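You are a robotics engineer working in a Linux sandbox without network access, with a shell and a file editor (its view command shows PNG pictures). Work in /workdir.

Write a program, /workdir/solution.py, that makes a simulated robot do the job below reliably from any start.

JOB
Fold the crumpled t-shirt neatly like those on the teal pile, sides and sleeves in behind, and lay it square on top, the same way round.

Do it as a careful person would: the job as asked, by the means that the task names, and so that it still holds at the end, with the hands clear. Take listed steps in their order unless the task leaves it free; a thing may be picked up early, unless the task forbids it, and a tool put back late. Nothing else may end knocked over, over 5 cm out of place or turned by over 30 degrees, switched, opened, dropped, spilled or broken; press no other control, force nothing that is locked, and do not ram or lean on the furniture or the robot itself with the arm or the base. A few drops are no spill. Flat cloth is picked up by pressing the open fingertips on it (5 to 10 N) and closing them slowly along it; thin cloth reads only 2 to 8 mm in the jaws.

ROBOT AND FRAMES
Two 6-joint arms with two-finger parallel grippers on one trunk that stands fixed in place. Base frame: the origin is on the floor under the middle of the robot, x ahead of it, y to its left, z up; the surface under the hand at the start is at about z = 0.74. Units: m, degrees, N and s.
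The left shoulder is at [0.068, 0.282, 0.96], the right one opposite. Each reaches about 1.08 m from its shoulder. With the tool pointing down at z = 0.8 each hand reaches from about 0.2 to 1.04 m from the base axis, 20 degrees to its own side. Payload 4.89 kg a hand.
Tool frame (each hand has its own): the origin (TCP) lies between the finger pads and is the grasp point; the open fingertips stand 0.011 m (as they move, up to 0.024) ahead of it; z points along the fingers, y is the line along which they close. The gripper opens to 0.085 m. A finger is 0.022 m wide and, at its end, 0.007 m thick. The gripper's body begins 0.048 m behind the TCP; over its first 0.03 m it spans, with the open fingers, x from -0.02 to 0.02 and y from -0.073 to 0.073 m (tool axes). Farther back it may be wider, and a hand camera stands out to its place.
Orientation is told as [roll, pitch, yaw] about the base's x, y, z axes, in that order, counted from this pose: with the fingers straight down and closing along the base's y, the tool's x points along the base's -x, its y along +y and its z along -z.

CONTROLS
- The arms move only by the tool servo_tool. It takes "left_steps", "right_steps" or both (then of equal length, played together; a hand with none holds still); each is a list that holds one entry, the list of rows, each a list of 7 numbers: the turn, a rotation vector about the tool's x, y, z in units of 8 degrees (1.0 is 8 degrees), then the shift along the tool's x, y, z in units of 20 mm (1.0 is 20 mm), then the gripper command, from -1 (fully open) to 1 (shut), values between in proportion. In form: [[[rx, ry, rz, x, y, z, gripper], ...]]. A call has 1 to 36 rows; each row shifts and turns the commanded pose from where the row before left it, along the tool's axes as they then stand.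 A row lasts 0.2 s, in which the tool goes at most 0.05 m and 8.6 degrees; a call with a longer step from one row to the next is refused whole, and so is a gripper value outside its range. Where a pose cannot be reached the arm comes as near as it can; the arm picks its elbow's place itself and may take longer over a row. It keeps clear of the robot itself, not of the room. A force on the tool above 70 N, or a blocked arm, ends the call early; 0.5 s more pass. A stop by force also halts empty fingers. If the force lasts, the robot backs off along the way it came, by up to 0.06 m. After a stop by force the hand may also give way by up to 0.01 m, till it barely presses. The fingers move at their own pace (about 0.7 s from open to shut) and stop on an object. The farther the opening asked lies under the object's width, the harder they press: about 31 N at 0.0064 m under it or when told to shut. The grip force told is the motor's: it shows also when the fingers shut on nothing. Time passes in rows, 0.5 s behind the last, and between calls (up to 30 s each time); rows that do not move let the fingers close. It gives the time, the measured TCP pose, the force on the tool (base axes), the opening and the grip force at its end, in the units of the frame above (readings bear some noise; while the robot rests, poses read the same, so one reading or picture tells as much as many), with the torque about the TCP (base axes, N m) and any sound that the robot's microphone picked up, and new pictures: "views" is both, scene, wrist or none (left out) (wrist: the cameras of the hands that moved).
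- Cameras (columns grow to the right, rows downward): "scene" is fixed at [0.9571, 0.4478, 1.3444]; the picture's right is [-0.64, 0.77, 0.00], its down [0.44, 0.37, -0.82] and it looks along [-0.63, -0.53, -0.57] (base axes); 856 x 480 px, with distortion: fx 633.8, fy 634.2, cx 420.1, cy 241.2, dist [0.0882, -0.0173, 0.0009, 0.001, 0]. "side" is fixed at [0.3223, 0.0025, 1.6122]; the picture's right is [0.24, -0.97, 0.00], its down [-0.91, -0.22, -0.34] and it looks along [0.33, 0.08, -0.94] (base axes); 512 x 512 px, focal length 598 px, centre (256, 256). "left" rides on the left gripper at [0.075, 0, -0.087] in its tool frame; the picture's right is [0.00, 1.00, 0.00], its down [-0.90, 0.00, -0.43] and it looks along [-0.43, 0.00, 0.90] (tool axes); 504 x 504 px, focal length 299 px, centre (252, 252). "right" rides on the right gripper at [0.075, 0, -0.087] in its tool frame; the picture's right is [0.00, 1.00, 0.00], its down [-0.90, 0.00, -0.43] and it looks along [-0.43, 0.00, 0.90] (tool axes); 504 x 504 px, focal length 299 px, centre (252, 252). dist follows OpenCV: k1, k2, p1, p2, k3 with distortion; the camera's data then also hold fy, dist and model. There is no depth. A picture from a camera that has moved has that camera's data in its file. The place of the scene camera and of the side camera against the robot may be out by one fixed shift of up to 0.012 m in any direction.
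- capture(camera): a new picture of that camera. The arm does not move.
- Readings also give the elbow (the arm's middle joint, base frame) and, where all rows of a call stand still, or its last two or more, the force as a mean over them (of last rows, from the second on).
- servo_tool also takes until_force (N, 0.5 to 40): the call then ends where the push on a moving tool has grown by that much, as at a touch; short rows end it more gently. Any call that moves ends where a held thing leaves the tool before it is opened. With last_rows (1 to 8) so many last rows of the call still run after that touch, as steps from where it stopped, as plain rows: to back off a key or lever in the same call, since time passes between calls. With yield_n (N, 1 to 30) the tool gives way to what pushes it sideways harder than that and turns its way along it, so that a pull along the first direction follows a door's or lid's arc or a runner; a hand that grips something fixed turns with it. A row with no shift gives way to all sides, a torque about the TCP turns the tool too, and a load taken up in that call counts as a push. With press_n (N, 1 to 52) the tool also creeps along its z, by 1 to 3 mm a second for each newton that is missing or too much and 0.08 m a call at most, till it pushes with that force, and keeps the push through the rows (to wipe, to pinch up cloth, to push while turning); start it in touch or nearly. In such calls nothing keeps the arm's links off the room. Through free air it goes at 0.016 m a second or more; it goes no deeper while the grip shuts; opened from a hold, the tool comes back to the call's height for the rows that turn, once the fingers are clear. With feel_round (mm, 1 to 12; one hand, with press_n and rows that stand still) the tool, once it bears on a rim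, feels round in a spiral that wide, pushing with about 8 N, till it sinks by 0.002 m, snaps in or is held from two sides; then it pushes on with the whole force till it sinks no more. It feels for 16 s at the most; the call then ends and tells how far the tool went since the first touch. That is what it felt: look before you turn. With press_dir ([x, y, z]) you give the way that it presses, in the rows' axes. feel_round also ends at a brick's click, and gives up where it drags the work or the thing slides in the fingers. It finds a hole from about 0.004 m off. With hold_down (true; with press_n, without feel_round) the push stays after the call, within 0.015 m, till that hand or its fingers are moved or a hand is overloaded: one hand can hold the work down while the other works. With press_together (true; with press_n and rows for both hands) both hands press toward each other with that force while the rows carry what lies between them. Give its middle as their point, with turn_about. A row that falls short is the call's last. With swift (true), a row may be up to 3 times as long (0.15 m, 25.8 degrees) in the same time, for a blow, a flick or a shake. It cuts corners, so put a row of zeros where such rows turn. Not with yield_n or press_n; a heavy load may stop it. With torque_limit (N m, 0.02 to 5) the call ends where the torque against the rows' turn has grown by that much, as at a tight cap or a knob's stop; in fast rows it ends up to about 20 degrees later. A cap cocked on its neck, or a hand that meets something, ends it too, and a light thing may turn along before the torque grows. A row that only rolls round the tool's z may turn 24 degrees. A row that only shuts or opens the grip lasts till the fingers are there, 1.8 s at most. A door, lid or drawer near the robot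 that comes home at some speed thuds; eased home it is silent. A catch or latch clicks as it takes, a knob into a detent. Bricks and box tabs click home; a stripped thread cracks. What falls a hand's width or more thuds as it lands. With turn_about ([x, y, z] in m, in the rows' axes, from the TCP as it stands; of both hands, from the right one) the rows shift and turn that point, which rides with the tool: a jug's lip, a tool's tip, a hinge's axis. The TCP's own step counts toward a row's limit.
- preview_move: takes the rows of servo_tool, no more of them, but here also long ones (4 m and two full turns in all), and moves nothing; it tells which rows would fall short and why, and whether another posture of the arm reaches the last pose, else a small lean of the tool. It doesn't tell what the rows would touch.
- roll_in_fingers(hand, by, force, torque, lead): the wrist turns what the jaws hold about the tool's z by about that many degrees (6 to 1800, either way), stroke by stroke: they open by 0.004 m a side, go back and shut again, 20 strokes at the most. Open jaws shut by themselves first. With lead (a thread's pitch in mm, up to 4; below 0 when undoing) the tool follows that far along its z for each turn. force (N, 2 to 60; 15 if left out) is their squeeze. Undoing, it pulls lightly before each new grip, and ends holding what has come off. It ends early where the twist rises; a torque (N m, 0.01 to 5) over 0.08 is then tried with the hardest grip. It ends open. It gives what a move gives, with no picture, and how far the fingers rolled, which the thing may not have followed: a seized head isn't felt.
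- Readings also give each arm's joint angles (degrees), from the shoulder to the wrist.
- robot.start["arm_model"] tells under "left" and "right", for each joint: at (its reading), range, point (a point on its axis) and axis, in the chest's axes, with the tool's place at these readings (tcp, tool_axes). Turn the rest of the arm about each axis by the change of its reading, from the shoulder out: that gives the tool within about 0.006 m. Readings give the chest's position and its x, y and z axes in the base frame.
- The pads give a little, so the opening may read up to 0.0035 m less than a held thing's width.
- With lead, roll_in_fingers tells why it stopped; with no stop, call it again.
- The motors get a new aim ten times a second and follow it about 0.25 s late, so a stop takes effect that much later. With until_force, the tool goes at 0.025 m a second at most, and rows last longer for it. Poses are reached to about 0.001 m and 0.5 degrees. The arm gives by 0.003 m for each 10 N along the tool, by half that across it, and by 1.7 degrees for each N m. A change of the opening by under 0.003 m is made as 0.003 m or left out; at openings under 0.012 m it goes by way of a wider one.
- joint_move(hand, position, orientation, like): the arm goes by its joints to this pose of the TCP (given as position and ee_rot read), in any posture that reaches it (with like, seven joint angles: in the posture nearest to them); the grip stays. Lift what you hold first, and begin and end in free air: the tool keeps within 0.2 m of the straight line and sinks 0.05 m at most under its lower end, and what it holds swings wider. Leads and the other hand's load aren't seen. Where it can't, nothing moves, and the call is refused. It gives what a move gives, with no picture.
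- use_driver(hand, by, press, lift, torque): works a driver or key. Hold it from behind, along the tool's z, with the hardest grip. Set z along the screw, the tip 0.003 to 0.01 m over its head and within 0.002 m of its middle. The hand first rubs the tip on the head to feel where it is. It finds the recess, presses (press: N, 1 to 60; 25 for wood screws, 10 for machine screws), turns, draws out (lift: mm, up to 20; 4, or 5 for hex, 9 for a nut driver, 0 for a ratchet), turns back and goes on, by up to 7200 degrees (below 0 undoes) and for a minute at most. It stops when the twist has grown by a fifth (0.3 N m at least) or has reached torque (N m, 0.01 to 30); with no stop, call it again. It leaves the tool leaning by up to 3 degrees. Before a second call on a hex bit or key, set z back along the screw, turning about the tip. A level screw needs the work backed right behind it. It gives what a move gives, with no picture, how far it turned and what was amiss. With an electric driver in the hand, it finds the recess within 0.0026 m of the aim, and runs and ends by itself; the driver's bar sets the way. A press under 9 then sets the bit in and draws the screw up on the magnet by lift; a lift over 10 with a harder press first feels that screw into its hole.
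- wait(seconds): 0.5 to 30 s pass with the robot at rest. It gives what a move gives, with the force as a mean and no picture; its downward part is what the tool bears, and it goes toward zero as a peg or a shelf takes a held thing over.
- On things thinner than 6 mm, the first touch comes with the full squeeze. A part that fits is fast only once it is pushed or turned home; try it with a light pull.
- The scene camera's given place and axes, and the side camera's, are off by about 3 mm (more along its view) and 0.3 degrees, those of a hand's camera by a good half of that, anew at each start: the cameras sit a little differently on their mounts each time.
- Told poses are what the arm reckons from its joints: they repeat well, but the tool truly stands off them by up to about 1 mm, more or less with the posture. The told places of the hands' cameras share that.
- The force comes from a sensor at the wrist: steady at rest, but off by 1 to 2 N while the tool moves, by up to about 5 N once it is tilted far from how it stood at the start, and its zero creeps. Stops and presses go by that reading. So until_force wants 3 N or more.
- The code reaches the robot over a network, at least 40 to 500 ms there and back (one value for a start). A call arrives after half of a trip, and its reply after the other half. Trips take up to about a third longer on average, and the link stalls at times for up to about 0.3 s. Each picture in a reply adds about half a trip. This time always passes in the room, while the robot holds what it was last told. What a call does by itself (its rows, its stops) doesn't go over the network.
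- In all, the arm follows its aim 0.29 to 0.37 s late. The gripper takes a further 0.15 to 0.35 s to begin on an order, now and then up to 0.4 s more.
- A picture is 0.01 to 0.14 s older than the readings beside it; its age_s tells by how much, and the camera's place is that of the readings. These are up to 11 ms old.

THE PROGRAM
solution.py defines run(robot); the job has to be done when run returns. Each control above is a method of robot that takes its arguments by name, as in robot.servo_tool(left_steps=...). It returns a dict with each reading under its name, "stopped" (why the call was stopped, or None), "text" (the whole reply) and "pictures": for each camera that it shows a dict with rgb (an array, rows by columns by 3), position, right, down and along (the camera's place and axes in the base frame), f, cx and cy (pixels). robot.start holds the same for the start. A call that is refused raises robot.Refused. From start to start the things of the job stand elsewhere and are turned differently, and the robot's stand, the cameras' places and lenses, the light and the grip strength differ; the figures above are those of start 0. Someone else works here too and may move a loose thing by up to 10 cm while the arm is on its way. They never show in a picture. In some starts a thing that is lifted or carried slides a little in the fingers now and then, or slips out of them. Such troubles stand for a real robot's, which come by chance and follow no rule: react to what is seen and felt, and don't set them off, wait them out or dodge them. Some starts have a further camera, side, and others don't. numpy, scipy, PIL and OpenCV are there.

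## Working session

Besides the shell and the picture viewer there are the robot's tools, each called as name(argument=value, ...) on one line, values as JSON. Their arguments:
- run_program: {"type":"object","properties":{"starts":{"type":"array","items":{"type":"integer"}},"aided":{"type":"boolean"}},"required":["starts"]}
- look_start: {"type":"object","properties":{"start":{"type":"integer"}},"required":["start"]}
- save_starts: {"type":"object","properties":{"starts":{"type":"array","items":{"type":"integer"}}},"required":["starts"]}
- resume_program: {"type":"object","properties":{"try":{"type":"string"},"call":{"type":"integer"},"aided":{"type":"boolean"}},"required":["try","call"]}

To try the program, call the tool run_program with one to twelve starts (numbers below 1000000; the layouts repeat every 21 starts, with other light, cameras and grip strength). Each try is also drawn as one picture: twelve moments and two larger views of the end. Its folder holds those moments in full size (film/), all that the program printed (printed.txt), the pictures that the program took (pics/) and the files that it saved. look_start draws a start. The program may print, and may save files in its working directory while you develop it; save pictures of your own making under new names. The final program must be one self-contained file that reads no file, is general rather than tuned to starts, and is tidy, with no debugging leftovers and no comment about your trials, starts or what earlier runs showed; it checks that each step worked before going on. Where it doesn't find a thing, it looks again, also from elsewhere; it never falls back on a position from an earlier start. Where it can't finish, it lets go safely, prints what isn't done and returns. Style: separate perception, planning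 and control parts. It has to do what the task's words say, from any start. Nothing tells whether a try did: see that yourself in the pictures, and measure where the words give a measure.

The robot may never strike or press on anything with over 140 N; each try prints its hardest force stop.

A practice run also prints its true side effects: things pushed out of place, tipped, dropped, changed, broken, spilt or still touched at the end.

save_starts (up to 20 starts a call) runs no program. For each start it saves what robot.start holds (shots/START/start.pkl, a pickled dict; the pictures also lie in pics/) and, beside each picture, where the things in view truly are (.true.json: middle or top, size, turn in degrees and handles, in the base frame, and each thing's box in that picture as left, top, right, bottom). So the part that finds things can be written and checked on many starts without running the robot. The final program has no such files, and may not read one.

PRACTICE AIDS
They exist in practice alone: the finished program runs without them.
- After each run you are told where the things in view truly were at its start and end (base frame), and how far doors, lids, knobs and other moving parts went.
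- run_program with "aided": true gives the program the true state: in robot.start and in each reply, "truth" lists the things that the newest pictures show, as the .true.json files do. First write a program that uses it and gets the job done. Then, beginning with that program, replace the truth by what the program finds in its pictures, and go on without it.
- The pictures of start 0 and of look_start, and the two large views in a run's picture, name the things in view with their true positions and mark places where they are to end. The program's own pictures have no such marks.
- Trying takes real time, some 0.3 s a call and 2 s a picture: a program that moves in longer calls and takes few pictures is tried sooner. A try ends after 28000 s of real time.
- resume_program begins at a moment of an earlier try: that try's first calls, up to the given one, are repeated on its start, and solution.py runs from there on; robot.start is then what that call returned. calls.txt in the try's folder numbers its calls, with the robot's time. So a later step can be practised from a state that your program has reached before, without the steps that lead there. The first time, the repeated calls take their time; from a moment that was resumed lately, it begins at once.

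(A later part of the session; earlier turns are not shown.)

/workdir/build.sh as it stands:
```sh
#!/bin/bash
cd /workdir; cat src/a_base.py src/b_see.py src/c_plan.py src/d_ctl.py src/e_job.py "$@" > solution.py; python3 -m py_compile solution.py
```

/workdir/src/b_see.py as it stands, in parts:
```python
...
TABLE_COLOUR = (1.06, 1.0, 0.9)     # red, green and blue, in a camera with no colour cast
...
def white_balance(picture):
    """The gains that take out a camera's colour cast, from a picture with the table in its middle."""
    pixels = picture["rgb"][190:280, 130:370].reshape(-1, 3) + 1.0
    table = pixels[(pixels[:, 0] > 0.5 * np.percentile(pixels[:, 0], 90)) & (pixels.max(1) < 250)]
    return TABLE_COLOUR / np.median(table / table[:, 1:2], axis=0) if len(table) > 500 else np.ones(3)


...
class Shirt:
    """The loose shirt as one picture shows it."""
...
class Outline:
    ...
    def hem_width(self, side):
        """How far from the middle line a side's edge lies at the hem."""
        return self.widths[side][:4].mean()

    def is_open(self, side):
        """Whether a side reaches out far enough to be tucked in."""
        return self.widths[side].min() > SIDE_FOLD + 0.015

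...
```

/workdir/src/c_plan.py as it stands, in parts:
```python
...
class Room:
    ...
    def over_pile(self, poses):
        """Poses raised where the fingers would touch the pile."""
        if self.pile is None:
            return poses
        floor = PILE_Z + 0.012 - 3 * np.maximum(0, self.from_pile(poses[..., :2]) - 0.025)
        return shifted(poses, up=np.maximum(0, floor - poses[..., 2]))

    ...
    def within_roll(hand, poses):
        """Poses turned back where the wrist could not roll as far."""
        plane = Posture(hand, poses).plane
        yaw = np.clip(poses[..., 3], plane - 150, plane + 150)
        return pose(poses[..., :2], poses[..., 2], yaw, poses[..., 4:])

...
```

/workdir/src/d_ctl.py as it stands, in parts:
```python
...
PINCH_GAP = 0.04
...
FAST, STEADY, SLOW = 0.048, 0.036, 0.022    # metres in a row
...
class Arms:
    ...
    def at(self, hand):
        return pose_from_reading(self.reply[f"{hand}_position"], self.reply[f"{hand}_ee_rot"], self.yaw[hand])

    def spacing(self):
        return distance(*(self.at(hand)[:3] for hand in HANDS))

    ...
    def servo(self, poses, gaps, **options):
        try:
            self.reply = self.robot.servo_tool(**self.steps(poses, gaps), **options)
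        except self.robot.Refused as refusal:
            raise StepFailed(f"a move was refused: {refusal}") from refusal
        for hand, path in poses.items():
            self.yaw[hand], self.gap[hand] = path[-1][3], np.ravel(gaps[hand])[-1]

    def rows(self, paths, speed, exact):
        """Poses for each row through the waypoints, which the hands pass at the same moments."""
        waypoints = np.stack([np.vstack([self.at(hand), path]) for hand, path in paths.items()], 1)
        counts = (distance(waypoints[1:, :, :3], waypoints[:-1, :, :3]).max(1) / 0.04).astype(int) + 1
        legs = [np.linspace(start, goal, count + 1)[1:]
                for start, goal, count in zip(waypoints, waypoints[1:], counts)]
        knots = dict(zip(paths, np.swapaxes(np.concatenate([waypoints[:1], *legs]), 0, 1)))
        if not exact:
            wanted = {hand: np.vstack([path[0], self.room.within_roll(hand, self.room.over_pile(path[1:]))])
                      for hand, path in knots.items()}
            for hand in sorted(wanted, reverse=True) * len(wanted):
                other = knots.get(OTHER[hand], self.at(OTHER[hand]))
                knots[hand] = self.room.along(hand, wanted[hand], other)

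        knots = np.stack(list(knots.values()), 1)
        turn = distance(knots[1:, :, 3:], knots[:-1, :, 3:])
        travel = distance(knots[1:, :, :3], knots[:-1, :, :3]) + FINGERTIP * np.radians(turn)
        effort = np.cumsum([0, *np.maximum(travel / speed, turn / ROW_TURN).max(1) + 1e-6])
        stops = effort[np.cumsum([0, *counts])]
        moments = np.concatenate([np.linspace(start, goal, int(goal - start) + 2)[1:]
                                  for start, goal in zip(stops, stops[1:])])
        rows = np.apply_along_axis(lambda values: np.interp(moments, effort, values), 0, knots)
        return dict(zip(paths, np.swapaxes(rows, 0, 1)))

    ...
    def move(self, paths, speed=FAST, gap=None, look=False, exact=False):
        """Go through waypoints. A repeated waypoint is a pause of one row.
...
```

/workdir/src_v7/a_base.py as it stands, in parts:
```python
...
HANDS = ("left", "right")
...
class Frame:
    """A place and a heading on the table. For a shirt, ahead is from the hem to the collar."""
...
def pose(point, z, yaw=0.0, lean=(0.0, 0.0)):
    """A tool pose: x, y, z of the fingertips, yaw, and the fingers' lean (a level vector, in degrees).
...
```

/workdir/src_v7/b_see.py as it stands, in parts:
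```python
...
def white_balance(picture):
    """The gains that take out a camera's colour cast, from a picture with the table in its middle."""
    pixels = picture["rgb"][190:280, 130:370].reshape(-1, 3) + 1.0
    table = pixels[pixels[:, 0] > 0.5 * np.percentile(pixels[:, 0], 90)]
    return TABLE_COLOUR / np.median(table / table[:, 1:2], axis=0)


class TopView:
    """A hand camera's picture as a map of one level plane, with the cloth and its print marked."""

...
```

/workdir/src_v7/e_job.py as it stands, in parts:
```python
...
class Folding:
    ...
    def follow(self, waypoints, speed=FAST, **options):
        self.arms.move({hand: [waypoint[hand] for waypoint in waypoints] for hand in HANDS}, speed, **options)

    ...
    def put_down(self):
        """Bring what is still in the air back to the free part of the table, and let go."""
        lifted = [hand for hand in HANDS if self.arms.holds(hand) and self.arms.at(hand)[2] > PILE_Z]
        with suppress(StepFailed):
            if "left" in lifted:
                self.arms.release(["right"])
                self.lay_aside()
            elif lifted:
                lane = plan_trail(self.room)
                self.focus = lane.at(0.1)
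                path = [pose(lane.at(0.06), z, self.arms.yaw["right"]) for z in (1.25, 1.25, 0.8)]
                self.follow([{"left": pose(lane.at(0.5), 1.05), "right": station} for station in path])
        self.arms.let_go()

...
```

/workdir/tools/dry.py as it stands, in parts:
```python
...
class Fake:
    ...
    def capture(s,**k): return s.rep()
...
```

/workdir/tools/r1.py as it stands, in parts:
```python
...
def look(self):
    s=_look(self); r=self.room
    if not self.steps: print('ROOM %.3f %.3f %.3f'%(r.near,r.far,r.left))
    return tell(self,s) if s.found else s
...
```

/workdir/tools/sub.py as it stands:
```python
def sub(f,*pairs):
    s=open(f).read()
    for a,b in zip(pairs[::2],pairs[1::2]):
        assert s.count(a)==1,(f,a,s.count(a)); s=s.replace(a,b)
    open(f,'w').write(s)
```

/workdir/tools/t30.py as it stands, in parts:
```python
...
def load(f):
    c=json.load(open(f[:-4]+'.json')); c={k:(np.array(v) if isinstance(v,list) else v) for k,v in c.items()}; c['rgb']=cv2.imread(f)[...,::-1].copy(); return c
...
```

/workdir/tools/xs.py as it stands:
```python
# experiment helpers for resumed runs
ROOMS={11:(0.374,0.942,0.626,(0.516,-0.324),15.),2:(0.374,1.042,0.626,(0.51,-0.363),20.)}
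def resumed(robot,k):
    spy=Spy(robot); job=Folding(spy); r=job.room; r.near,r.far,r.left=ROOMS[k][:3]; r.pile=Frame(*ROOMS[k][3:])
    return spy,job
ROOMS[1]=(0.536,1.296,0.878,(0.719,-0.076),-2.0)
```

```bash
cd /workdir; cat > tools/t32.py <<'E'
exec(open('tools/t30.py').read().split("if __name__")[0])
R=[]
for f in glob.glob('shots/*/pics/000_left.png')+glob.glob('shots/*/pics/000_right.png')+glob.glob('runs/03[13]*/pics/000_left.png')+glob.glob('runs/03[13]*/pics/000_right.png'):
    im=cv2.GaussianBlur(cv2.imread(f)[...,::-1],(0,0),1.5)[:280].reshape(-1,3).astype(float)+1
    teal=im[(2*im[:,0]/(im[:,1]+im[:,2])<0.7)&(im[:,2]/im[:,1]>0.8)]
    R.append(((im.max(1)>252).mean().round(2),np.percentile(im[:,1],75),np.percentile(teal[:,1],[50,95]).tolist() if len(teal)>500 else None,f))
R.sort(key=lambda r:(r[0],r[1]))
print(len(R)); [print(r) for r in R[:5]+R[-14:]]
E
python3 tools/t32.py; cat > tools/t33.py <<'E'
exec(open('tools/t30.py').read().split("if __name__")[0])
import time
def fs(f): return None if f is None else (f.origin.round(3).tolist(),round(float(f.heading),1))
d='runs/033_start46'; g=white_balance(load(d+'/pics/001_left.png')); pile=Frame((0.818,0.044),26.5)
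for n in ('002','026','039','089','152','163'):
    p=load(d+f'/pics/{n}_left.png'); p['rgb']=p['rgb']*g; t=time.time(); s=Shirt(p,pile,0.532); o=s.outline
    print(n,fs(s.mark),o and (o.spread_out,o.length,o.collar,o.overhangs,[(o.hem_width(h).round(3),o.is_open(h)) for h in HANDS]),round(time.time()-t,2))
E
python3 tools/t33.py
```

```text
208
(np.float64(0.0), np.float64(125.0), [68.0, 94.0], 'shots/2016/pics/000_left.png')
(np.float64(0.0), np.float64(137.0), [102.0, 108.0], 'shots/1/pics/000_right.png')
(np.float64(0.0), np.float64(140.0), None, 'shots/3011/pics/000_left.png')
(np.float64(0.0), np.float64(141.0), None, 'runs/033_start55/pics/000_left.png')
(np.float64(0.0), np.float64(146.0), None, 'shots/1/pics/000_left.png')
(np.float64(0.16), np.float64(236.0), [129.0, 165.0], 'runs/033_start56/pics/000_right.png')
(np.float64(0.17), np.float64(225.0), None, 'shots/3007/pics/000_right.png')
(np.float64(0.18), np.float64(243.0), [173.0, 184.0], 'runs/031_start38/pics/000_right.png')
(np.float64(0.19), np.float64(241.0), [124.0, 147.0], 'shots/3003/pics/000_right.png')
(np.float64(0.2), np.float64(232.0), None, 'shots/4/pics/000_right.png')
(np.float64(0.2), np.float64(235.0), [130.0, 164.0], 'shots/3001/pics/000_right.png')
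(np.float64(0.22), np.float64(242.0), [134.0, 173.0], 'shots/3002/pics/000_right.png')
(np.float64(0.22), np.float64(246.0), [191.0, 202.0], 'shots/2011/pics/000_right.png')
(np.float64(0.24), np.float64(245.0), None, 'runs/033_start50/pics/000_right.png')
(np.float64(0.25), np.float64(240.0), None, 'shots/2003/pics/000_right.png')
(np.float64(0.27), np.float64(247.0), [165.0, 192.0], 'runs/033_start61/pics/000_right.png')
(np.float64(0.31), np.float64(250.0), None, 'runs/033_start46/pics/000_right.png')
(np.float64(0.34), np.float64(252.0), [122.0, 167.0], 'shots/2010/pics/000_left.png')
(np.float64(0.57), np.float64(255.0), [147.0, 186.0], 'shots/1007/pics/000_right.png')
002 None None 0.15
026 None None 0.42
039 ([0.736, 0.442], -4.0) (np.True_, np.float64(0.19492256268924152), np.float64(0.09854273215802996), np.False_, [(np.float64(0.169), np.True_), (np.float64(0.162), np.True_)]) 0.41
089 None None 0.07
152 None None 0.06
163 None None 0.06
```

```bash
cd /workdir; cat > /tmp/e.py <<'E'
import sys; sys.path.insert(0,'tools')
from sub import sub
sub('src/b_see.py',
'''    table = pixels[(pixels[:, 0] > 0.5 * np.percentile(pixels[:, 0], 90)) & (pixels.max(1) < 250)]
    return TABLE_COLOUR / np.median(table / table[:, 1:2], axis=0) if len(table) > 500 else np.ones(3)
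''','''    table = pixels[pixels[:, 0] > 0.5 * np.percentile(pixels[:, 0], 90)]
    unclipped = table[table.max(1) < 250]
    if len(unclipped) < 0.4 * len(table):
        return np.ones(3)
    return TABLE_COLOUR / np.median(unclipped / unclipped[:, 1:2], axis=0)
''')
sub('src/d_ctl.py',
'''            wanted = {hand: np.vstack([path[0], self.room.within_roll(hand, self.room.over_pile(path[1:]))])
                      for hand, path in knots.items()}
''','''            wanted = {hand: np.vstack([path[0], self.room.within_roll(hand, self.room.over_pile(path[1:]))])
                      for hand, path in knots.items()}
'''+'')
sub('src/e_job.py',
'''        """Bring what is still in the air back to the free part of the table, and let go."""
''','''        """Bring what is still in the air back to the free part of the table, and let go.

        The hands part by more than the shirt's length, which pulls it off a finger on which it has caught.
        """
''',
'''                path = [pose(lane.at(0.06), z, self.arms.yaw["right"]) for z in (1.25, 1.25, 0.8)]
                self.follow([{"left": pose(lane.at(0.5), 1.05), "right": station} for station in path])
''','''                self.follow([{"left": pose(lane.at(0.38), 1.35, self.arms.yaw["left"]),
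                              "right": pose(lane.at(0.06), z, self.arms.yaw["right"])}
                             for z in (1.25, 1.25, 0.79)], SLOW)
''')
E
python3 /tmp/e.py; cat >> tools/xs.py <<'E'
ROOMS[14]=(0.532,1.296,0.824,(0.78,-0.126),-16.5)
E
cat > tools/x3.py <<'E'
def run(robot):
    spy,job=resumed(robot,14); job.arms.gap['left']=PINCH_GAP; job.arms.yaw={'left':90,'right':90}
    job.put_down()
    shirt=job.look()
    print('.'*500)
E
./build.sh src/z_dev.py tools/r1.py tools/xs.py tools/x3.py; awk 'length>110{print FILENAME":"FNR": "$0}' src/[a-e]_*.py
```

```text
(no output)
```

resume_program(try="033_start56", call=13, aided=true)

```text
start 56: the program ran to its end; ended at 73 s after 8 calls; force stops 1, the hardest at 70 N; side effects: shirt is still touched; picture: runs/036_start56/film.png
truly, at the start (base frame, m): teal t-shirt middle [0.741, 0.222, 0.766], its own corners (two of the hem, then the upper outer ends) [[0.683, 0.205, 0.746], [0.715, 0.249, 0.742], [0.746, 0.187, 0.741], [0.757, 0.367, 0.747]], the middle of its top edge [0.785, 0.255, 0.742], 20% lying open; folded teal t-shirt middle [0.778, -0.124, 0.771], turned -106.0 degrees; folded teal t-shirt middle [0.787, -0.125, 0.75], turned -109.0 degrees
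truly, at the end (base frame, m): teal t-shirt middle [0.648, 0.154, 0.994], its own corners (two of the hem, then the upper outer ends) [[0.653, 0.23, 0.918], [0.658, 0.188, 0.746], [0.648, 0.083, 0.788], [0.686, 0.149, 1.293]], the middle of its top edge [0.694, 0.103, 1.03], 12% lying open; folded teal t-shirt middle [0.778, -0.124, 0.771], turned -106.0 degrees; folded teal t-shirt middle [0.787, -0.125, 0.75], turned -109.0 degrees
[1] put_down t=56.5 real=43 l [0.894, 0.388, 1.367] [-42, 1, 90] F8 g40.6 | r [0.668, 0.183, 0.969] [0, 0, 90] F7 g3.5 
[2] put_down t=58.6 real=56 l [0.898, 0.384, 1.352] [-40, 1, 89] F45 g38.1 | r [0.675, 0.187, 0.838] [-2, -2, 90] F44 g3.5 
[3] put_down/let_go t=59.8 real=61 l [0.898, 0.384, 1.351] [-40, 1, 89] F47 g38.1 | r [0.677, 0.188, 0.836] [0, 0, 90] F45 g3.5 
[4] put_down/let_go t=62.5 real=74 l [0.897, 0.389, 1.368] [-42, 1, 89] F10 g40.6 | r [0.674, 0.187, 0.904] [2, 2, 90] F7 g40.3 
[5] put_down/let_go t=66.0 real=85 l [0.482, 0.359, 1.124] [0, -1, 0] F1 g40.0 | r [0.672, 0.186, 0.901] [3, 2, 90] F0 g39.7 
[6] put_down/let_go t=69.7 real=95 l [0.482, 0.359, 1.124] [0, -1, 0] F1 g40.0 | r [0.479, -0.36, 1.123] [0, 0, 0] F1 g39.7 
[7] put_down/let_go t=70.6 real=98 l [0.48, 0.361, 1.125] [0, 0, 0] F1 g40.0 | r [0.48, -0.36, 1.123] [0, 0, 0] F1 g39.7 
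[8] look/look t=73.3 real=107 l [0.668, 0.207, 1.304] [0, 1, 0] F1 g85.1 | r [0.75, -0.126, 1.175] [0, -1, 0] F0 g84.8 
ROOM 0.532 1.296 0.824
SHIRT area 0.01 whole True mark None hem None corners [[0.668, 0.03], [0.658, 0.12]] pile ([0.78, -0.128], -16.5)
....................................................................................................................................................................................................................................................................................................................................................................................................................................................................................................................
```

```bash
cd /workdir; cat > tools/x3.py <<'E'
def run(robot):
    spy,job=resumed(robot,14); A=job.arms; A.gap['left']=PINCH_GAP; A.yaw={'left':90,'right':90}
    def pull(limit,F=14):
        d=A.at('right')[:3]-A.at('left')[:3]; d/=np.linalg.norm(d)
        travel=np.arange(0.006,max(limit-A.spacing(),0.007),0.006)[:36]
        path=A.at('right')+np.pad(travel[:,None]*d,((0,0),(0,3)))
        A.servo({'right':path},{'right':0.0},until_force=F); print('SPACING',A.spacing(),A.reply['stopped'] is not None)
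        return A.reply['stopped'] is None
    A.move({'left':pose((0.6,0.45),1.25,90),'right':pose((0.6,0.05),1.25,90)},look=True)
    for yaw in (90,0,-90,160):
        A.move({'left':pose((0.6,0.45),1.25,yaw),'right':pose((0.6,0.03),1.25,90)})
        if pull(0.62): print('FREE at',yaw); break
    else:
        A.move({'left':pose((0.62,0.3),1.3,20,(0,-45)),'right':pose((0.62,0.0),1.0,90)},exact=True)
        if pull(0.62,20): print('FREE axial')
    spy.capture(camera='left'); spy.capture(camera='right')
    print('.'*500)
E
./build.sh src/z_dev.py tools/r1.py tools/xs.py tools/x3.py
```

```text
(no output)
```

resume_program(try="033_start56", call=13, aided=true)

```text
start 56: the program ran to its end; ended at 105 s after 13 calls; force stops 1, the hardest at 70 N; side effects: shirt is still touched; picture: runs/037_start56/film.png
truly, at the start (base frame, m): teal t-shirt middle [0.741, 0.222, 0.766], its own corners (two of the hem, then the upper outer ends) [[0.683, 0.205, 0.746], [0.715, 0.249, 0.742], [0.746, 0.187, 0.741], [0.757, 0.367, 0.747]], the middle of its top edge [0.785, 0.255, 0.742], 20% lying open; folded teal t-shirt middle [0.778, -0.124, 0.771], turned -106.0 degrees; folded teal t-shirt middle [0.787, -0.125, 0.75], turned -109.0 degrees
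truly, at the end (base frame, m): teal t-shirt middle [0.63, 0.089, 1.031], its own corners (two of the hem, then the upper outer ends) [[0.61, 0.175, 0.928], [0.611, -0.061, 0.803], [0.685, 0.053, 0.837], [0.647, 0.279, 1.304]], the middle of its top edge [0.65, 0.22, 1.044], 15% lying open; folded teal t-shirt middle [0.778, -0.124, 0.771], turned -106.0 degrees; folded teal t-shirt middle [0.787, -0.125, 0.75], turned -109.0 degrees
[1]  t=47.8 real=6 l [0.599, 0.45, 1.276] [0, 0, 90] F1 g40.0 | r [0.597, 0.048, 1.276] [-5, -4, 90] F2 g3.5 
[2]  t=48.8 real=10 l [0.6, 0.45, 1.275] [0, 0, 90] F1 g40.0 | r [0.597, 0.029, 1.275] [-5, -4, 90] F2 g3.5 
[3] pull t=56.4 real=41 l [0.599, 0.443, 1.274] [0, 1, 89] F11 g40.0 | r [0.597, -0.128, 1.275] [-5, -5, 91] F12 g3.5 stopped in row 29 (right hand): the force on the tool changed by as much as was asked; the
SPACING 0.568581391105658 True
[4]  t=59.5 real=53 l [0.6, 0.453, 1.276] [1, 0, 1] F1 g40.0 | r [0.599, 0.026, 1.271] [-4, -3, 90] F1 g3.5 
[5] pull t=67.7 real=79 l [0.6, 0.446, 1.276] [0, 0, 1] F10 g41.3 | r [0.601, -0.146, 1.27] [-4, -4, 90] F11 g3.5 stopped in row 32 (right hand): the force on the tool changed by as much as was asked; the
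SPACING 0.5897419241783102 True
[6]  t=71.0 real=90 l [0.6, 0.454, 1.276] [0, 0, -90] F1 g40.0 | r [0.6, 0.026, 1.272] [-4, -3, 90] F1 g3.5 
[7] pull t=78.1 real=115 l [0.6, 0.447, 1.275] [0, -1, -89] F11 g40.0 | r [0.601, -0.119, 1.269] [-4, -4, 90] F11 g3.5 stopped in row 27 (right hand): the force on the tool changed by as much as was asked; the
SPACING 0.5639654988468729 True
[8]  t=85.6 real=143 l [0.599, 0.454, 1.275] [0, 0, 159] F1 g40.0 | r [0.6, 0.026, 1.272] [-5, -3, 90] F1 g3.5 
[9] pull t=92.2 real=173 l [0.599, 0.446, 1.275] [1, 0, 159] F10 g41.6 | r [0.602, -0.106, 1.27] [-5, -4, 90] F11 g3.5 stopped in row 25 (right hand): the force on the tool changed by as much as was asked; the
SPACING 0.5498983910225304 True
[10]  t=96.9 real=191 l [0.621, 0.321, 1.317] [-43, 14, 15] F2 g40.0 | r [0.622, -0.007, 1.023] [0, 1, 90] F1 g3.5 
[11] pull t=104.2 real=222 l [0.621, 0.313, 1.308] [-41, 14, 15] F15 g39.7 | r [0.622, -0.114, 0.926] [-1, 0, 90] F14 g3.5 stopped in row 28 (right hand): the force on the tool changed by as much as was asked; the
SPACING 0.5641373777726999 True
....................................................................................................................................................................................................................................................................................................................................................................................................................................................................................................................
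```

```bash
cd /workdir; cat build.sh; wc -l src/*.py; diff -r src src_v7 | head -300
```

```text
#!/bin/bash
cd /workdir; cat src/a_base.py src/b_see.py src/c_plan.py src/d_ctl.py src/e_job.py "$@" > solution.py; python3 -m py_compile solution.py
  140 src/a_base.py
  301 src/b_see.py
  318 src/c_plan.py
  165 src/d_ctl.py
  389 src/e_job.py
   20 src/z_dev.py
 1333 total
diff -r src/b_see.py src_v7/b_see.py
44,47c44
<     unclipped = table[table.max(1) < 250]
<     if len(unclipped) < 0.4 * len(table):
<         return np.ones(3)
<     return TABLE_COLOUR / np.median(unclipped / unclipped[:, 1:2], axis=0)
---
>     return TABLE_COLOUR / np.median(table / table[:, 1:2], axis=0)
88d84
<     """A picture of the print at a heading, and the part of that picture above the lettering."""
95,96c91
<     aheads = np.moveaxis(np.indices(image.shape) - half, 0, -1) @ frame.ahead * CELL
<     return cv2.GaussianBlur(image.astype(np.float32), (0, 0), 1.2), (aheads > -0.024).astype(np.float32)
---
>     return cv2.GaussianBlur(image.astype(np.float32), (0, 0), 1.2)
99,103c94,95
< def find_print(view, region, lettered=True):
<     """The frame of the print (at the middle of the zigzag) within a region of a view, or None.
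< 
<     The zigzag alone looks much the same upside down, so it is sought only upright.
<     """
---
> def find_print(view, region):
>     """The frame of the print (at the middle of the zigzag) within a region of a view, or None."""
106c98
<     if len(cells) * CELL ** 2 < 0.0004:
---
>     if len(cells) * CELL ** 2 < 0.0006:
114,116c106,107
<         template, upper_part = print_template(heading)
<         scores = cv2.matchTemplate(patch.astype(np.float32), template, cv2.TM_CCOEFF_NORMED,
<                                    mask=None if lettered else upper_part)
---
>         template = print_template(heading)
>         scores = cv2.matchTemplate(patch.astype(np.float32), template, cv2.TM_CCOEFF_NORMED)
121,122c112
<     widest = 180.0 if lettered else 30.0
<     coarse = max(map(match, np.arange(-widest, widest, 5)))[1]
---
>     coarse = max(map(match, np.arange(-180.0, 180, 5)))[1]
175c165
<     """The near, far and left bounds of the table, from a point on it. Floor and walls are yellower."""
---
>     """The near, far and left bounds of the table, traced from a point on it."""
177a168,169
>     tint = np.median(view.blueness[bare & (distance(GRID, inside) < 0.2)])
>     off_table = bare & (view.blueness < 0.86 * tint)
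180,182d171
<         inward = way * round(0.016 / CELL)
<         compared = bare & np.roll(bare, inward, axis)
<         edge = compared & (view.blueness < 0.91 * np.roll(view.blueness, inward, axis))
184c173
<         seen, pairs, steps = ((mask & band).sum(1 - axis) for mask in (view.seen, compared, edge))
---
>         seen, off = ((mask & band).sum(1 - axis) for mask in (view.seen, off_table))
186,187c175
<         outward = way * (coordinates - inside[axis]) > 0
<         ends = coordinates[outward & ((seen == 0) | (steps > 0.5 * pairs + 5))]
---
>         ends = coordinates[(way * (coordinates - inside[axis]) > 0) & (off >= 0.6 * seen)]
208c196
<         self.mark = find_print(self.view, self.mask) or find_print(self.view, self.mask, lettered=False)
---
>         self.mark = find_print(self.view, self.mask)
diff -r src/c_plan.py src_v7/c_plan.py
30d29
<         self.palm = self.tip - 0.1 * axes[..., 2]
83,84c82
<                    self.far - 0.07 - np.maximum(arm.tip[..., 0], arm.wrist[..., 0]),
<                    self.far - 0.03 - arm.camera[..., 0],
---
>                    self.far - 0.07 - np.maximum(arm.tip[..., 0], arm.camera[..., 0] - 0.04),
87,89c85,86
<             for part, below, around in ((arm.camera, 0.005, 0.025), (arm.palm, 0.045, 0.045)):
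<                 above, beside = part[..., 2] - PILE_Z, self.from_pile(part[..., :2])
<                 margins.append(np.maximum(above - below, beside - around))
---
>             above, beside = arm.camera[..., 2] - PILE_Z, self.from_pile(arm.camera[..., :2])
>             margins.append(np.maximum(above - 0.005, beside - 0.025))
104,110d100
< 
<     @staticmethod
<     def within_roll(hand, poses):
<         """Poses turned back where the wrist could not roll as far."""
<         plane = Posture(hand, poses).plane
<         yaw = np.clip(poses[..., 3], plane - 150, plane + 150)
<         return pose(poses[..., :2], poses[..., 2], yaw, poses[..., 4:])
diff -r src/d_ctl.py src_v7/d_ctl.py
59c59
<             wanted = {hand: np.vstack([path[0], self.room.within_roll(hand, self.room.over_pile(path[1:]))])
---
>             wanted = {hand: np.vstack([path[0], self.room.over_pile(path[1:])])
86c86
<         Unless the move is exact, the tools lean and turn as their reach demands and rise over the pile.
---
>         Unless the move is exact, the tools lean as their reach demands and rise over the pile.
diff -r src/e_job.py src_v7/e_job.py
325,328c325
<         """Bring what is still in the air back to the free part of the table, and let go.
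< 
<         The hands part by more than the shirt's length, which pulls it off a finger on which it has caught.
<         """
---
>         """Bring what is still in the air back to the free part of the table, and let go."""
337,339c334,335
<                 self.follow([{"left": pose(lane.at(0.38), 1.35, self.arms.yaw["left"]),
<                               "right": pose(lane.at(0.06), z, self.arms.yaw["right"])}
<                              for z in (1.25, 1.25, 0.79)], SLOW)
---
>                 path = [pose(lane.at(0.06), z, self.arms.yaw["right"]) for z in (1.25, 1.25, 0.8)]
>                 self.follow([{"left": pose(lane.at(0.5), 1.05), "right": station} for station in path])
```

```bash
cd /workdir; cat src/a_base.py src/b_see.py
```

```text
"""Unfold a crumpled t-shirt, fold it like those on the pile and lay it on top.

The shirt is shaken out by hanging it from its corners and laid face up. Its sides are tucked in
behind; it is then lifted across its middle and laid on the pile, so that the hem half goes under.
Before every step the hand cameras look at the shirt, and its state decides which step comes next.
Units are metres and degrees; headings are counted from the base's x towards its y.
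"""
from contextlib import suppress
from itertools import cycle

import cv2
import numpy as np
from scipy.spatial.transform import Rotation

HANDS = ("left", "right")
SIDE = {"left": 1, "right": -1}
OTHER = {"left": "right", "right": "left"}
FINGERTIP = 0.025           # ahead of the TCP, with the jaws nearly shut

TABLE_Z = 0.74
PILE_Z = 0.781              # top of the pile
STACK_Z = 0.797             # the edges of a further shirt on it
PILE_HALF = (0.119, 0.105)  # half length and half width of a folded shirt
PILE_PRINT = (-0.007, 0.004)    # the middle of the zigzag, from the middle of a folded shirt

BODY_HALF = 0.174           # half width of the shirt's body
SLEEVE_HALF = 0.255         # half span of its sleeves
HEM_TO_PRINT = 0.355
PRINT_TO_COLLAR = 0.112
LENGTH = HEM_TO_PRINT + PRINT_TO_COLLAR
SIDE_FOLD = 0.094           # the side folds, from the shirt's middle line
SIDE_FOLD_AT_HEM = 0.095
CROSS_FOLD = 0.128          # the cross fold, below the zigzag
SHOULDER = 0.05             # where a side fold is held, above the zigzag

ZIGZAG = [(0, 0.066), (0, 0.036), (-0.018, 0.03), (0.018, 0.0185), (-0.018, 0.007),
          (0.018, -0.004), (-0.018, -0.015), (0.018, -0.026), (0, -0.033), (0, -0.066)]
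LETTERING = [(-0.036, 0.067), (-0.036, -0.067), (-0.049, -0.067), (-0.049, 0.067)]


class StepFailed(Exception):
    """A step did not go as planned; the shirt has to be looked at again."""


# ------------------------------------------------------------------------------------------------
# Geometry
# ------------------------------------------------------------------------------------------------

def unit(heading):
    angle = np.radians(heading)
    return np.stack([np.cos(angle), np.sin(angle)], -1)


def heading_of(vector):
    return np.degrees(np.arctan2(vector[..., 1], vector[..., 0]))


def wrapped(angle, period=360):
    return (angle + period / 2) % period - period / 2


def distance(a, b):
    return np.linalg.norm(np.subtract(a, b), axis=-1)


def box(ahead, left, spacing):
    """A grid of (ahead, left) points that fills a rectangle."""
    steps = [np.linspace(low, high, int(abs(high - low) / spacing) + 2) for low, high in (ahead, left)]
    return np.stack(np.meshgrid(*steps), -1).reshape(-1, 2)


class Frame:
    """A place and a heading on the table. For a shirt, ahead is from the hem to the collar."""

    def __init__(self, origin, heading):
        self.origin = np.asarray(origin, float)
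        self.heading = heading
        self.ahead = unit(heading)
        self.left = unit(heading + 90)

    def at(self, ahead, left=0.0):
        return self.origin + ahead * self.ahead + left * self.left

    def moved(self, ahead, left=0.0):
        return Frame(self.at(ahead, left), self.heading)

    def to_table(self, points):
        return self.origin + np.asarray(points) @ np.stack([self.ahead, self.left])

    def to_local(self, points):
        return (points - self.origin) @ np.stack([self.ahead, self.left]).T


def across(right, left):
    """The frame midway between a right and a left point."""
    return Frame((right + left) / 2, heading_of(left - right) - 90)


def pose(point, z, yaw=0.0, lean=(0.0, 0.0)):
    """A tool pose: x, y, z of the fingertips, yaw, and the fingers' lean (a level vector, in degrees).

    The fingers close across the yaw; the camera is on the side that the yaw points away from.
    """
    point, lean = np.asarray(point, float), np.asarray(lean, float)
    parts = point[..., 0], point[..., 1], z, yaw, lean[..., 0], lean[..., 1]
    return np.stack(np.broadcast_arrays(*parts), -1)


def shifted(start, level=(0.0, 0.0), up=0.0):
    return start + pose(level, up)


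DOWNWARD = np.diag([-1.0, 1.0, -1.0])


def tool_axes(poses):
    flat = np.reshape(poses, (-1, 6))
    lean = Rotation.from_rotvec(flat[:, [5, 4, 3]] * [1, -1, 0], degrees=True)
    yaw = Rotation.from_rotvec(flat[:, [5, 4, 3]] * [0, 0, 1], degrees=True)
    return ((lean * yaw).as_matrix() @ DOWNWARD).reshape(*np.shape(poses)[:-1], 3, 3)


def pose_from_axes(tip, axes, near_yaw):
    lean = unit(heading_of(axes[:2, 2])) * np.degrees(np.arccos(np.clip(-axes[2, 2], -1, 1)))
    upright = DOWNWARD @ tool_axes(pose((0, 0), 0, 0, lean)).T @ axes
    yaw = heading_of(-upright[:2, 0])
    return pose(tip[:2], tip[2], near_yaw + wrapped(yaw - near_yaw), lean)


def pose_from_reading(position, roll_pitch_yaw, near_yaw):
    axes = Rotation.from_euler("xyz", roll_pitch_yaw, degrees=True).as_matrix() @ DOWNWARD
    return pose_from_axes(position + FINGERTIP * axes[:, 2], axes, near_yaw)


def carried(grip, start, goal, z, lean=0.0):
    """A pose taken along from one frame to another, at a new height and leant ahead."""
    turn = goal.heading - start.heading
    axes = tool_axes(pose((0, 0), 0, turn, lean * goal.ahead)) @ DOWNWARD @ tool_axes(grip)
    return pose_from_axes((*goal.to_table(start.to_local(grip[:2])), z), axes, grip[3] + turn)

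# ------------------------------------------------------------------------------------------------
# Perception
# ------------------------------------------------------------------------------------------------

CELL = 0.002
GRID_XS = np.arange(0.1, 1.4, CELL)
GRID_YS = np.arange(-0.8, 1.1, CELL)
GRID = np.stack(np.meshgrid(GRID_XS, GRID_YS, indexing="ij"), -1).astype(np.float32)
FINGERTIP_ROW = 283         # a hand camera sees its own fingers below this row
PRINT_SCORE = 0.75          # least correlation that counts as the whole print
NEAT = 0.025                # how far a neat shirt's size and edges may be from the pile's
STICKING_OUT = 0.015        # how far anything may stick out of a neat shirt
OPEN_AREA = 0.095           # the least that the shirt covers when its body lies open
TABLE_COLOUR = (1.06, 1.0, 0.9)     # red, green and blue, in a camera with no colour cast


def disc(radius):
    size = 2 * round(radius / CELL) + 1
    return cv2.getStructuringElement(cv2.MORPH_ELLIPSE, (size, size))


def morphed(mask, operation, radius):
    return cv2.morphologyEx(mask.astype(np.uint8), operation, disc(radius)) > 0


def blobs(mask):
    """The connected parts of a mask, as an image of labels and the area of each label."""
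    _, labels, stats, _ = cv2.connectedComponentsWithStats(mask.astype(np.uint8), connectivity=4)
    areas = stats[:, cv2.CC_STAT_AREA] * CELL ** 2
    areas[0] = 0
    return labels, areas


def sample(mask, points):
    index = np.rint((points - GRID[0, 0]) / CELL).astype(int)
    index = np.clip(index, 0, np.subtract(mask.shape, 1))
    return mask[index[..., 0], index[..., 1]]


def white_balance(picture):
    """The gains that take out a camera's colour cast, from a picture with the table in its middle."""
    pixels = picture["rgb"][190:280, 130:370].reshape(-1, 3) + 1.0
    table = pixels[pixels[:, 0] > 0.5 * np.percentile(pixels[:, 0], 90)]
    unclipped = table[table.max(1) < 250]
    if len(unclipped) < 0.4 * len(table):
        return np.ones(3)
    return TABLE_COLOUR / np.median(unclipped / unclipped[:, 1:2], axis=0)


class TopView:
    """A hand camera's picture as a map of one level plane, with the cloth and its print marked."""

    def __init__(self, picture, height, jaws_open=True):
        self.eye = np.asarray(picture["position"])
        self.height = height
        rays = np.dstack([GRID, np.full(GRID.shape[:2], height)]) - self.eye
        depth = np.maximum(rays @ picture["along"], 1e-3)
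        column = picture["cx"] + picture["f"] * (rays @ picture["right"]) / depth
        row = picture["cy"] + picture["f"] * (rays @ picture["down"]) / depth
        rows, columns = picture["rgb"].shape[:2]
        between_fingers = jaws_open & (abs(column - columns / 2) < 80) & (row < 430)
        self.seen = ((column > 1) & (column < columns - 2) & (row > 1)
                     & ((row < FINGERTIP_ROW) | between_fingers))

        smooth = cv2.GaussianBlur(picture["rgb"].astype(np.float32), (0, 0), 0.8)
        mapped = cv2.remap(smooth, column.astype(np.float32), row.astype(np.float32), cv2.INTER_LINEAR)
        red, green, blue = np.moveaxis(mapped + 1, -1, 0)
        redness = 2 * red / (green + blue)
        self.blueness = blue / green
        self.lit = self.seen & (green > 25)
        teal = (redness + 1.3 * np.maximum(0, self.blueness - 0.97) < 0.75) & (self.blueness > 0.5)
        teal = morphed(self.seen & teal & (green > 8), cv2.MORPH_OPEN, CELL)
        labels, areas = blobs(self.seen & ~teal)
        self.cloth = self.seen & (areas[labels] < 0.007)
        inner = morphed(self.cloth, cv2.MORPH_ERODE, 0.006)
        self.ink = (np.clip((redness - 0.58) / 0.35, 0, 1) * inner).astype(np.float32)

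    def pile_shadow(self, pile):
        """The cells that the pile covers or hides."""
        corners = pile.to_table(box(*[(-half - 0.012, half + 0.012) for half in PILE_HALF], 1.0))
        scales = [(self.eye[2] - self.height) / (self.eye[2] - z) for z in (TABLE_Z, PILE_Z)]
        points = np.vstack([self.eye[:2] + scale * (corners - self.eye[:2]) for scale in scales])
        hull = cv2.convexHull(np.rint((points - GRID[0, 0]) / CELL)[:, ::-1].astype(np.int32))
        return cv2.fillConvexPoly(np.zeros(GRID.shape[:2], np.uint8), hull, 1) > 0


def print_template(heading, half=42):
    """A picture of the print at a heading, and the part of that picture above the lettering."""
    frame = Frame((0, 0), heading)
    image = np.zeros((2 * half + 1, 2 * half + 1), np.uint8)
    zigzag, lettering = (np.rint(16 * (frame.to_table(shape)[:, ::-1] / CELL + half)).astype(np.int32)
                         for shape in (ZIGZAG, LETTERING))
    cv2.polylines(image, [zigzag], False, 255, 2, cv2.LINE_AA, 4)
    cv2.fillConvexPoly(image, lettering, 200, cv2.LINE_AA, 4)
    aheads = np.moveaxis(np.indices(image.shape) - half, 0, -1) @ frame.ahead * CELL
    return cv2.GaussianBlur(image.astype(np.float32), (0, 0), 1.2), (aheads > -0.024).astype(np.float32)


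def find_print(view, region, lettered=True):
    """The frame of the print (at the middle of the zigzag) within a region of a view, or None.

    The zigzag alone looks much the same upside down, so it is sought only upright.
    """
    ink = view.ink * region
    cells = np.argwhere(ink > 0.5)
    if len(cells) * CELL ** 2 < 0.0004:
        return None
    low, high = cells.min(0), cells.max(0) + 1
    border = 60
    patch = np.pad(ink[low[0]:high[0], low[1]:high[1]], border)
    patch = cv2.GaussianBlur(patch, (0, 0), 1.2) + np.indices(patch.shape).sum(0) % 2 * np.float32(0.05)

    def match(heading):
        template, upper_part = print_template(heading)
        scores = cv2.matchTemplate(patch.astype(np.float32), template, cv2.TM_CCOEFF_NORMED,
                                   mask=None if lettered else upper_part)
        _, score, _, (column, row) = cv2.minMaxLoc(scores)
        cell = low - border + (row, column) + len(template) // 2
        return score, heading, *(GRID[0, 0] + cell * CELL)

    widest = 180.0 if lettered else 30.0
    coarse = max(map(match, np.arange(-widest, widest, 5)))[1]
    score, heading, x, y = max(map(match, coarse + np.arange(-4, 4.1, 0.5)))
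    return Frame((x, y), heading) if score > PRINT_SCORE else None


def find_pile(picture, near=None, jaws_open=True):
    """The frame of the pile's top, or None. It is a print with a folded shirt's outline round it."""
    view = TopView(picture, PILE_Z - 0.002, jaws_open)
    region = view.seen if near is None else distance(GRID, near.origin) < 0.2
    length, width = PILE_HALF
    inside = box((0.03 - length, length - 0.035), (0.025 - width, width - 0.025), 0.01)
    beyond = box((-length - 0.045, -length - 0.03), (-width, width), 0.01)
    for _ in range(2):
        mark = find_print(view, region)
        if mark is None:
            break
        pile = mark.moved(-PILE_PRINT[0], -PILE_PRINT[1])
        filled = sample(view.cloth | ~view.seen, pile.to_table(inside)).mean()
        if filled > 0.97 and sample(view.cloth, pile.to_table(beyond)).mean() < 0.6:
            return pile
        region = region & (distance(GRID, mark.origin) > 0.09)
    return None


def stack_fault(picture, pile):
    """What is wrong with a shirt that has been laid on the pile, or None."""
    view = TopView(picture, STACK_Z)
    labels, _ = blobs(morphed(view.cloth, cv2.MORPH_OPEN, CELL))
    mask = view.cloth & (labels == sample(labels, pile.origin))
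    mark = find_print(view, mask)
    if mark is None or abs(wrapped(mark.heading - pile.heading)) > 9:
        return "its print does not lie straight on top"
    local = pile.to_local(GRID[mask])
    low, high = local.min(0), local.max(0)
    if abs(high - low - np.multiply(2, PILE_HALF)).max() > NEAT:
        return "its size is not the pile's"
    if max(abs(high - PILE_HALF).max(), abs(low + PILE_HALF).max()) > NEAT:
        return "its edges are not over the pile's"
    if (abs(pile.to_local(mark.origin) - (low + high) / 2 - PILE_PRINT) > (0.028, 0.018)).any():
        return "its collar is not in the middle"
    for axis, way in ((0, -1), (1, -1), (1, 1)):
        alongs = np.arange(low[1 - axis], high[1 - axis], 0.01)
        edge = np.array([np.max(way * local[abs(local[:, 1 - axis] - along) < 0.005, axis], initial=0.0)
                         for along in alongs])
        straight = np.polyfit(alongs[3:-3], edge[3:-3], 1)
        if np.max(edge - np.polyval(straight, alongs)) > STICKING_OUT:
            return "something sticks out"
        if abs(straight[0]) > 0.2:
            return "it is not square"
    return None


def find_table(picture, inside):
    """The near, far and left bounds of the table, from a point on it. Floor and walls are yellower."""
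    view = TopView(picture, TABLE_Z)
    bare = view.seen & ~morphed(view.cloth, cv2.MORPH_DILATE, 0.012)

    def bound(axis, way, half_band):
        inward = way * round(0.016 / CELL)
        compared = bare & np.roll(bare, inward, axis)
        edge = compared & (view.blueness < 0.91 * np.roll(view.blueness, inward, axis))
        band = abs(GRID[..., 1 - axis] - inside[1 - axis]) < half_band
        seen, pairs, steps = ((mask & band).sum(1 - axis) for mask in (view.seen, compared, edge))
        coordinates = (GRID_XS, GRID_YS)[axis]
        outward = way * (coordinates - inside[axis]) > 0
        ends = coordinates[outward & ((seen == 0) | (steps > 0.5 * pairs + 5))]
        return way * np.min(way * ends, initial=np.max(way * coordinates))

    return bound(0, -1, 0.25), bound(0, 1, 0.25), bound(1, 1, 0.1)


class Shirt:
    """The loose shirt as one picture shows it."""

    def __init__(self, picture, pile, table_edge=0.0):
        self.view = TopView(picture, TABLE_Z + 0.005)
        loose = morphed(self.view.cloth & ~self.view.pile_shadow(pile), cv2.MORPH_OPEN, 0.004)
        labels, areas = blobs(loose)
        self.area = areas.max()
        self.found = self.area > 0.002
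        if not self.found:
            return
        self.mask = labels == areas.argmax()
        self.points = GRID[self.mask].astype(float)
        self.middle = self.points.mean(0)
        self.whole = not (morphed(self.mask, cv2.MORPH_DILATE, 0.006) & ~self.view.seen).any()
        self.mark = find_print(self.view, self.mask) or find_print(self.view, self.mask, lettered=False)
        self.outline = Outline(self, table_edge) if self.mark else None

    def has_moved(self, close_up, point):
        """Whether a close-up shows the cloth round a point otherwise, at any height that it may have."""
        flat = self.outline and self.outline.spread_out
        change = self.view.lit & (distance(GRID, point) < 0.05)
        for rise in [0.0] if flat else [0.0, 0.025, 0.05]:
            view = TopView(close_up, self.view.height + rise, jaws_open=False)
            change &= view.lit & (view.cloth != self.view.cloth)
        return morphed(change, cv2.MORPH_OPEN, 0.007).sum() * CELL ** 2 > 0.0004

    def cover(self, frame, ahead, left):
        """The share of a rectangle that the shirt covers."""
        return sample(self.mask, frame.to_table(box(ahead, left, 0.004))).mean()

    def tip(self, scores):
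        """The corner with the highest score, heading into the cloth."""
        corner = self.points[np.argmax(scores)]
        inward = self.points[distance(self.points, corner) < 0.045].mean(0) - corner
        return Frame(corner, heading_of(inward))

    def near_corners(self, heading):
        """The right and the left corner of the end that lies away from a heading."""
        return [self.points[np.argmax(self.points @ unit(heading + side * 140))] for side in (-1, 1)]

    def hem(self, heading):
        """The frame of the hem, if the shirt lies open with a straight end away from a heading, or None."""
        right, left = self.near_corners(heading)
        right, left = self.near_corners(across(right, left).heading)
        frame, half = across(right, left), distance(right, left) / 2
        if self.area < OPEN_AREA or abs(half - BODY_HALF) > 0.0175:
            return None
        filled = self.cover(frame, (0.012, 0.05), (0.025 - half, half - 0.025))
        beyond = self.cover(frame, (-0.04, -0.018), (-half, half))
        beside = max(self.cover(frame, (0, 0.05), (side * (half + 0.025), side * (half + 0.04)))
                     for side in (-1, 1))
        return frame if filled > 0.9 and beyond < 0.1 and beside < 0.2 else None


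class Outline:
    """The outline of a shirt that lies face up, measured from its print. Its hem may hang off the table."""

    def __init__(self, shirt, table_edge):
        self.mark = shirt.mark.moved(0, -PILE_PRINT[1])
        self.local = self.mark.to_local(shirt.points[shirt.points[:, 0] > table_edge - 0.005])
        self.collar = self.local[abs(self.local[:, 1]) < 0.08, 0].max()
        ends = [self.hem_at(left) for left in (-0.07, 0.0, 0.07)]
        self.length = -np.median(ends)
        self.overhangs = self.mark.at(-self.length)[0] < table_edge + 0.005
        self.aheads = np.arange(min(max(ends) + (0.04 if self.overhangs else 0.015), 0.0), SHOULDER, 0.01)
        bands = [self.local[abs(self.local[:, 0] - ahead) < 0.005, 1] for ahead in self.aheads]
        self.widths = {hand: np.array([np.max(SIDE[hand] * band, initial=0.0) for band in bands])
                       for hand in HANDS}
        narrowest = min(widths.min() for widths in self.widths.values())
        self.spread_out = (abs(self.collar - PRINT_TO_COLLAR) < 0.02 and self.length > 0.15
                           and (self.overhangs or np.ptp(ends) < 0.035) and narrowest > 0.06)
        self.full_length = self.overhangs or abs(self.length - HEM_TO_PRINT) < 0.025

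    def hem_at(self, left):
        """How far ahead of the print the cloth begins, on a line at this distance to the left."""
        return np.min(self.local[abs(self.local[:, 1] - left) < 0.012, 0], initial=0.0)

    def edge(self, side):
        """The straight line that fits a side's edge: its distance from the middle line, by how far ahead."""
        return np.poly1d(np.polyfit(self.aheads, self.widths[side], 1))

    def hem_width(self, side):
        """How far from the middle line a side's edge lies at the hem."""
        return self.widths[side][:4].mean()

    def is_open(self, side):
        """Whether a side reaches out far enough to be tucked in."""
        return self.widths[side].min() > SIDE_FOLD + 0.015

    def is_tucked(self, side):
        """Whether a side ends in a straight fold at the right place, with nothing sticking out."""
        edge = self.edge(side)
        outermost = np.max(SIDE[side] * self.local[:, 1] - edge(self.local[:, 0]))
        return (abs(edge(0) - SIDE_FOLD) < 0.02 and abs(edge(-self.length) - SIDE_FOLD_AT_HEM) < 0.045
                and outermost < 0.014)

    def is_strip(self):
        """Whether both sides are tucked in and run side by side down to the hem."""
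        width = sum(map(self.hem_width, HANDS))
        return all(map(self.is_tucked, HANDS)) and abs(width - 2 * SIDE_FOLD_AT_HEM) < 0.027

    def cross_fold(self):
        """The frame on the middle line of a tucked shirt where it is to be folded across."""
        middle = (self.edge("left") - self.edge("right")) / 2
        heading = self.mark.heading + np.degrees(np.arctan(middle.deriv()(0)))
        return Frame(self.mark.at(-CROSS_FOLD, middle(-CROSS_FOLD)), heading)
```

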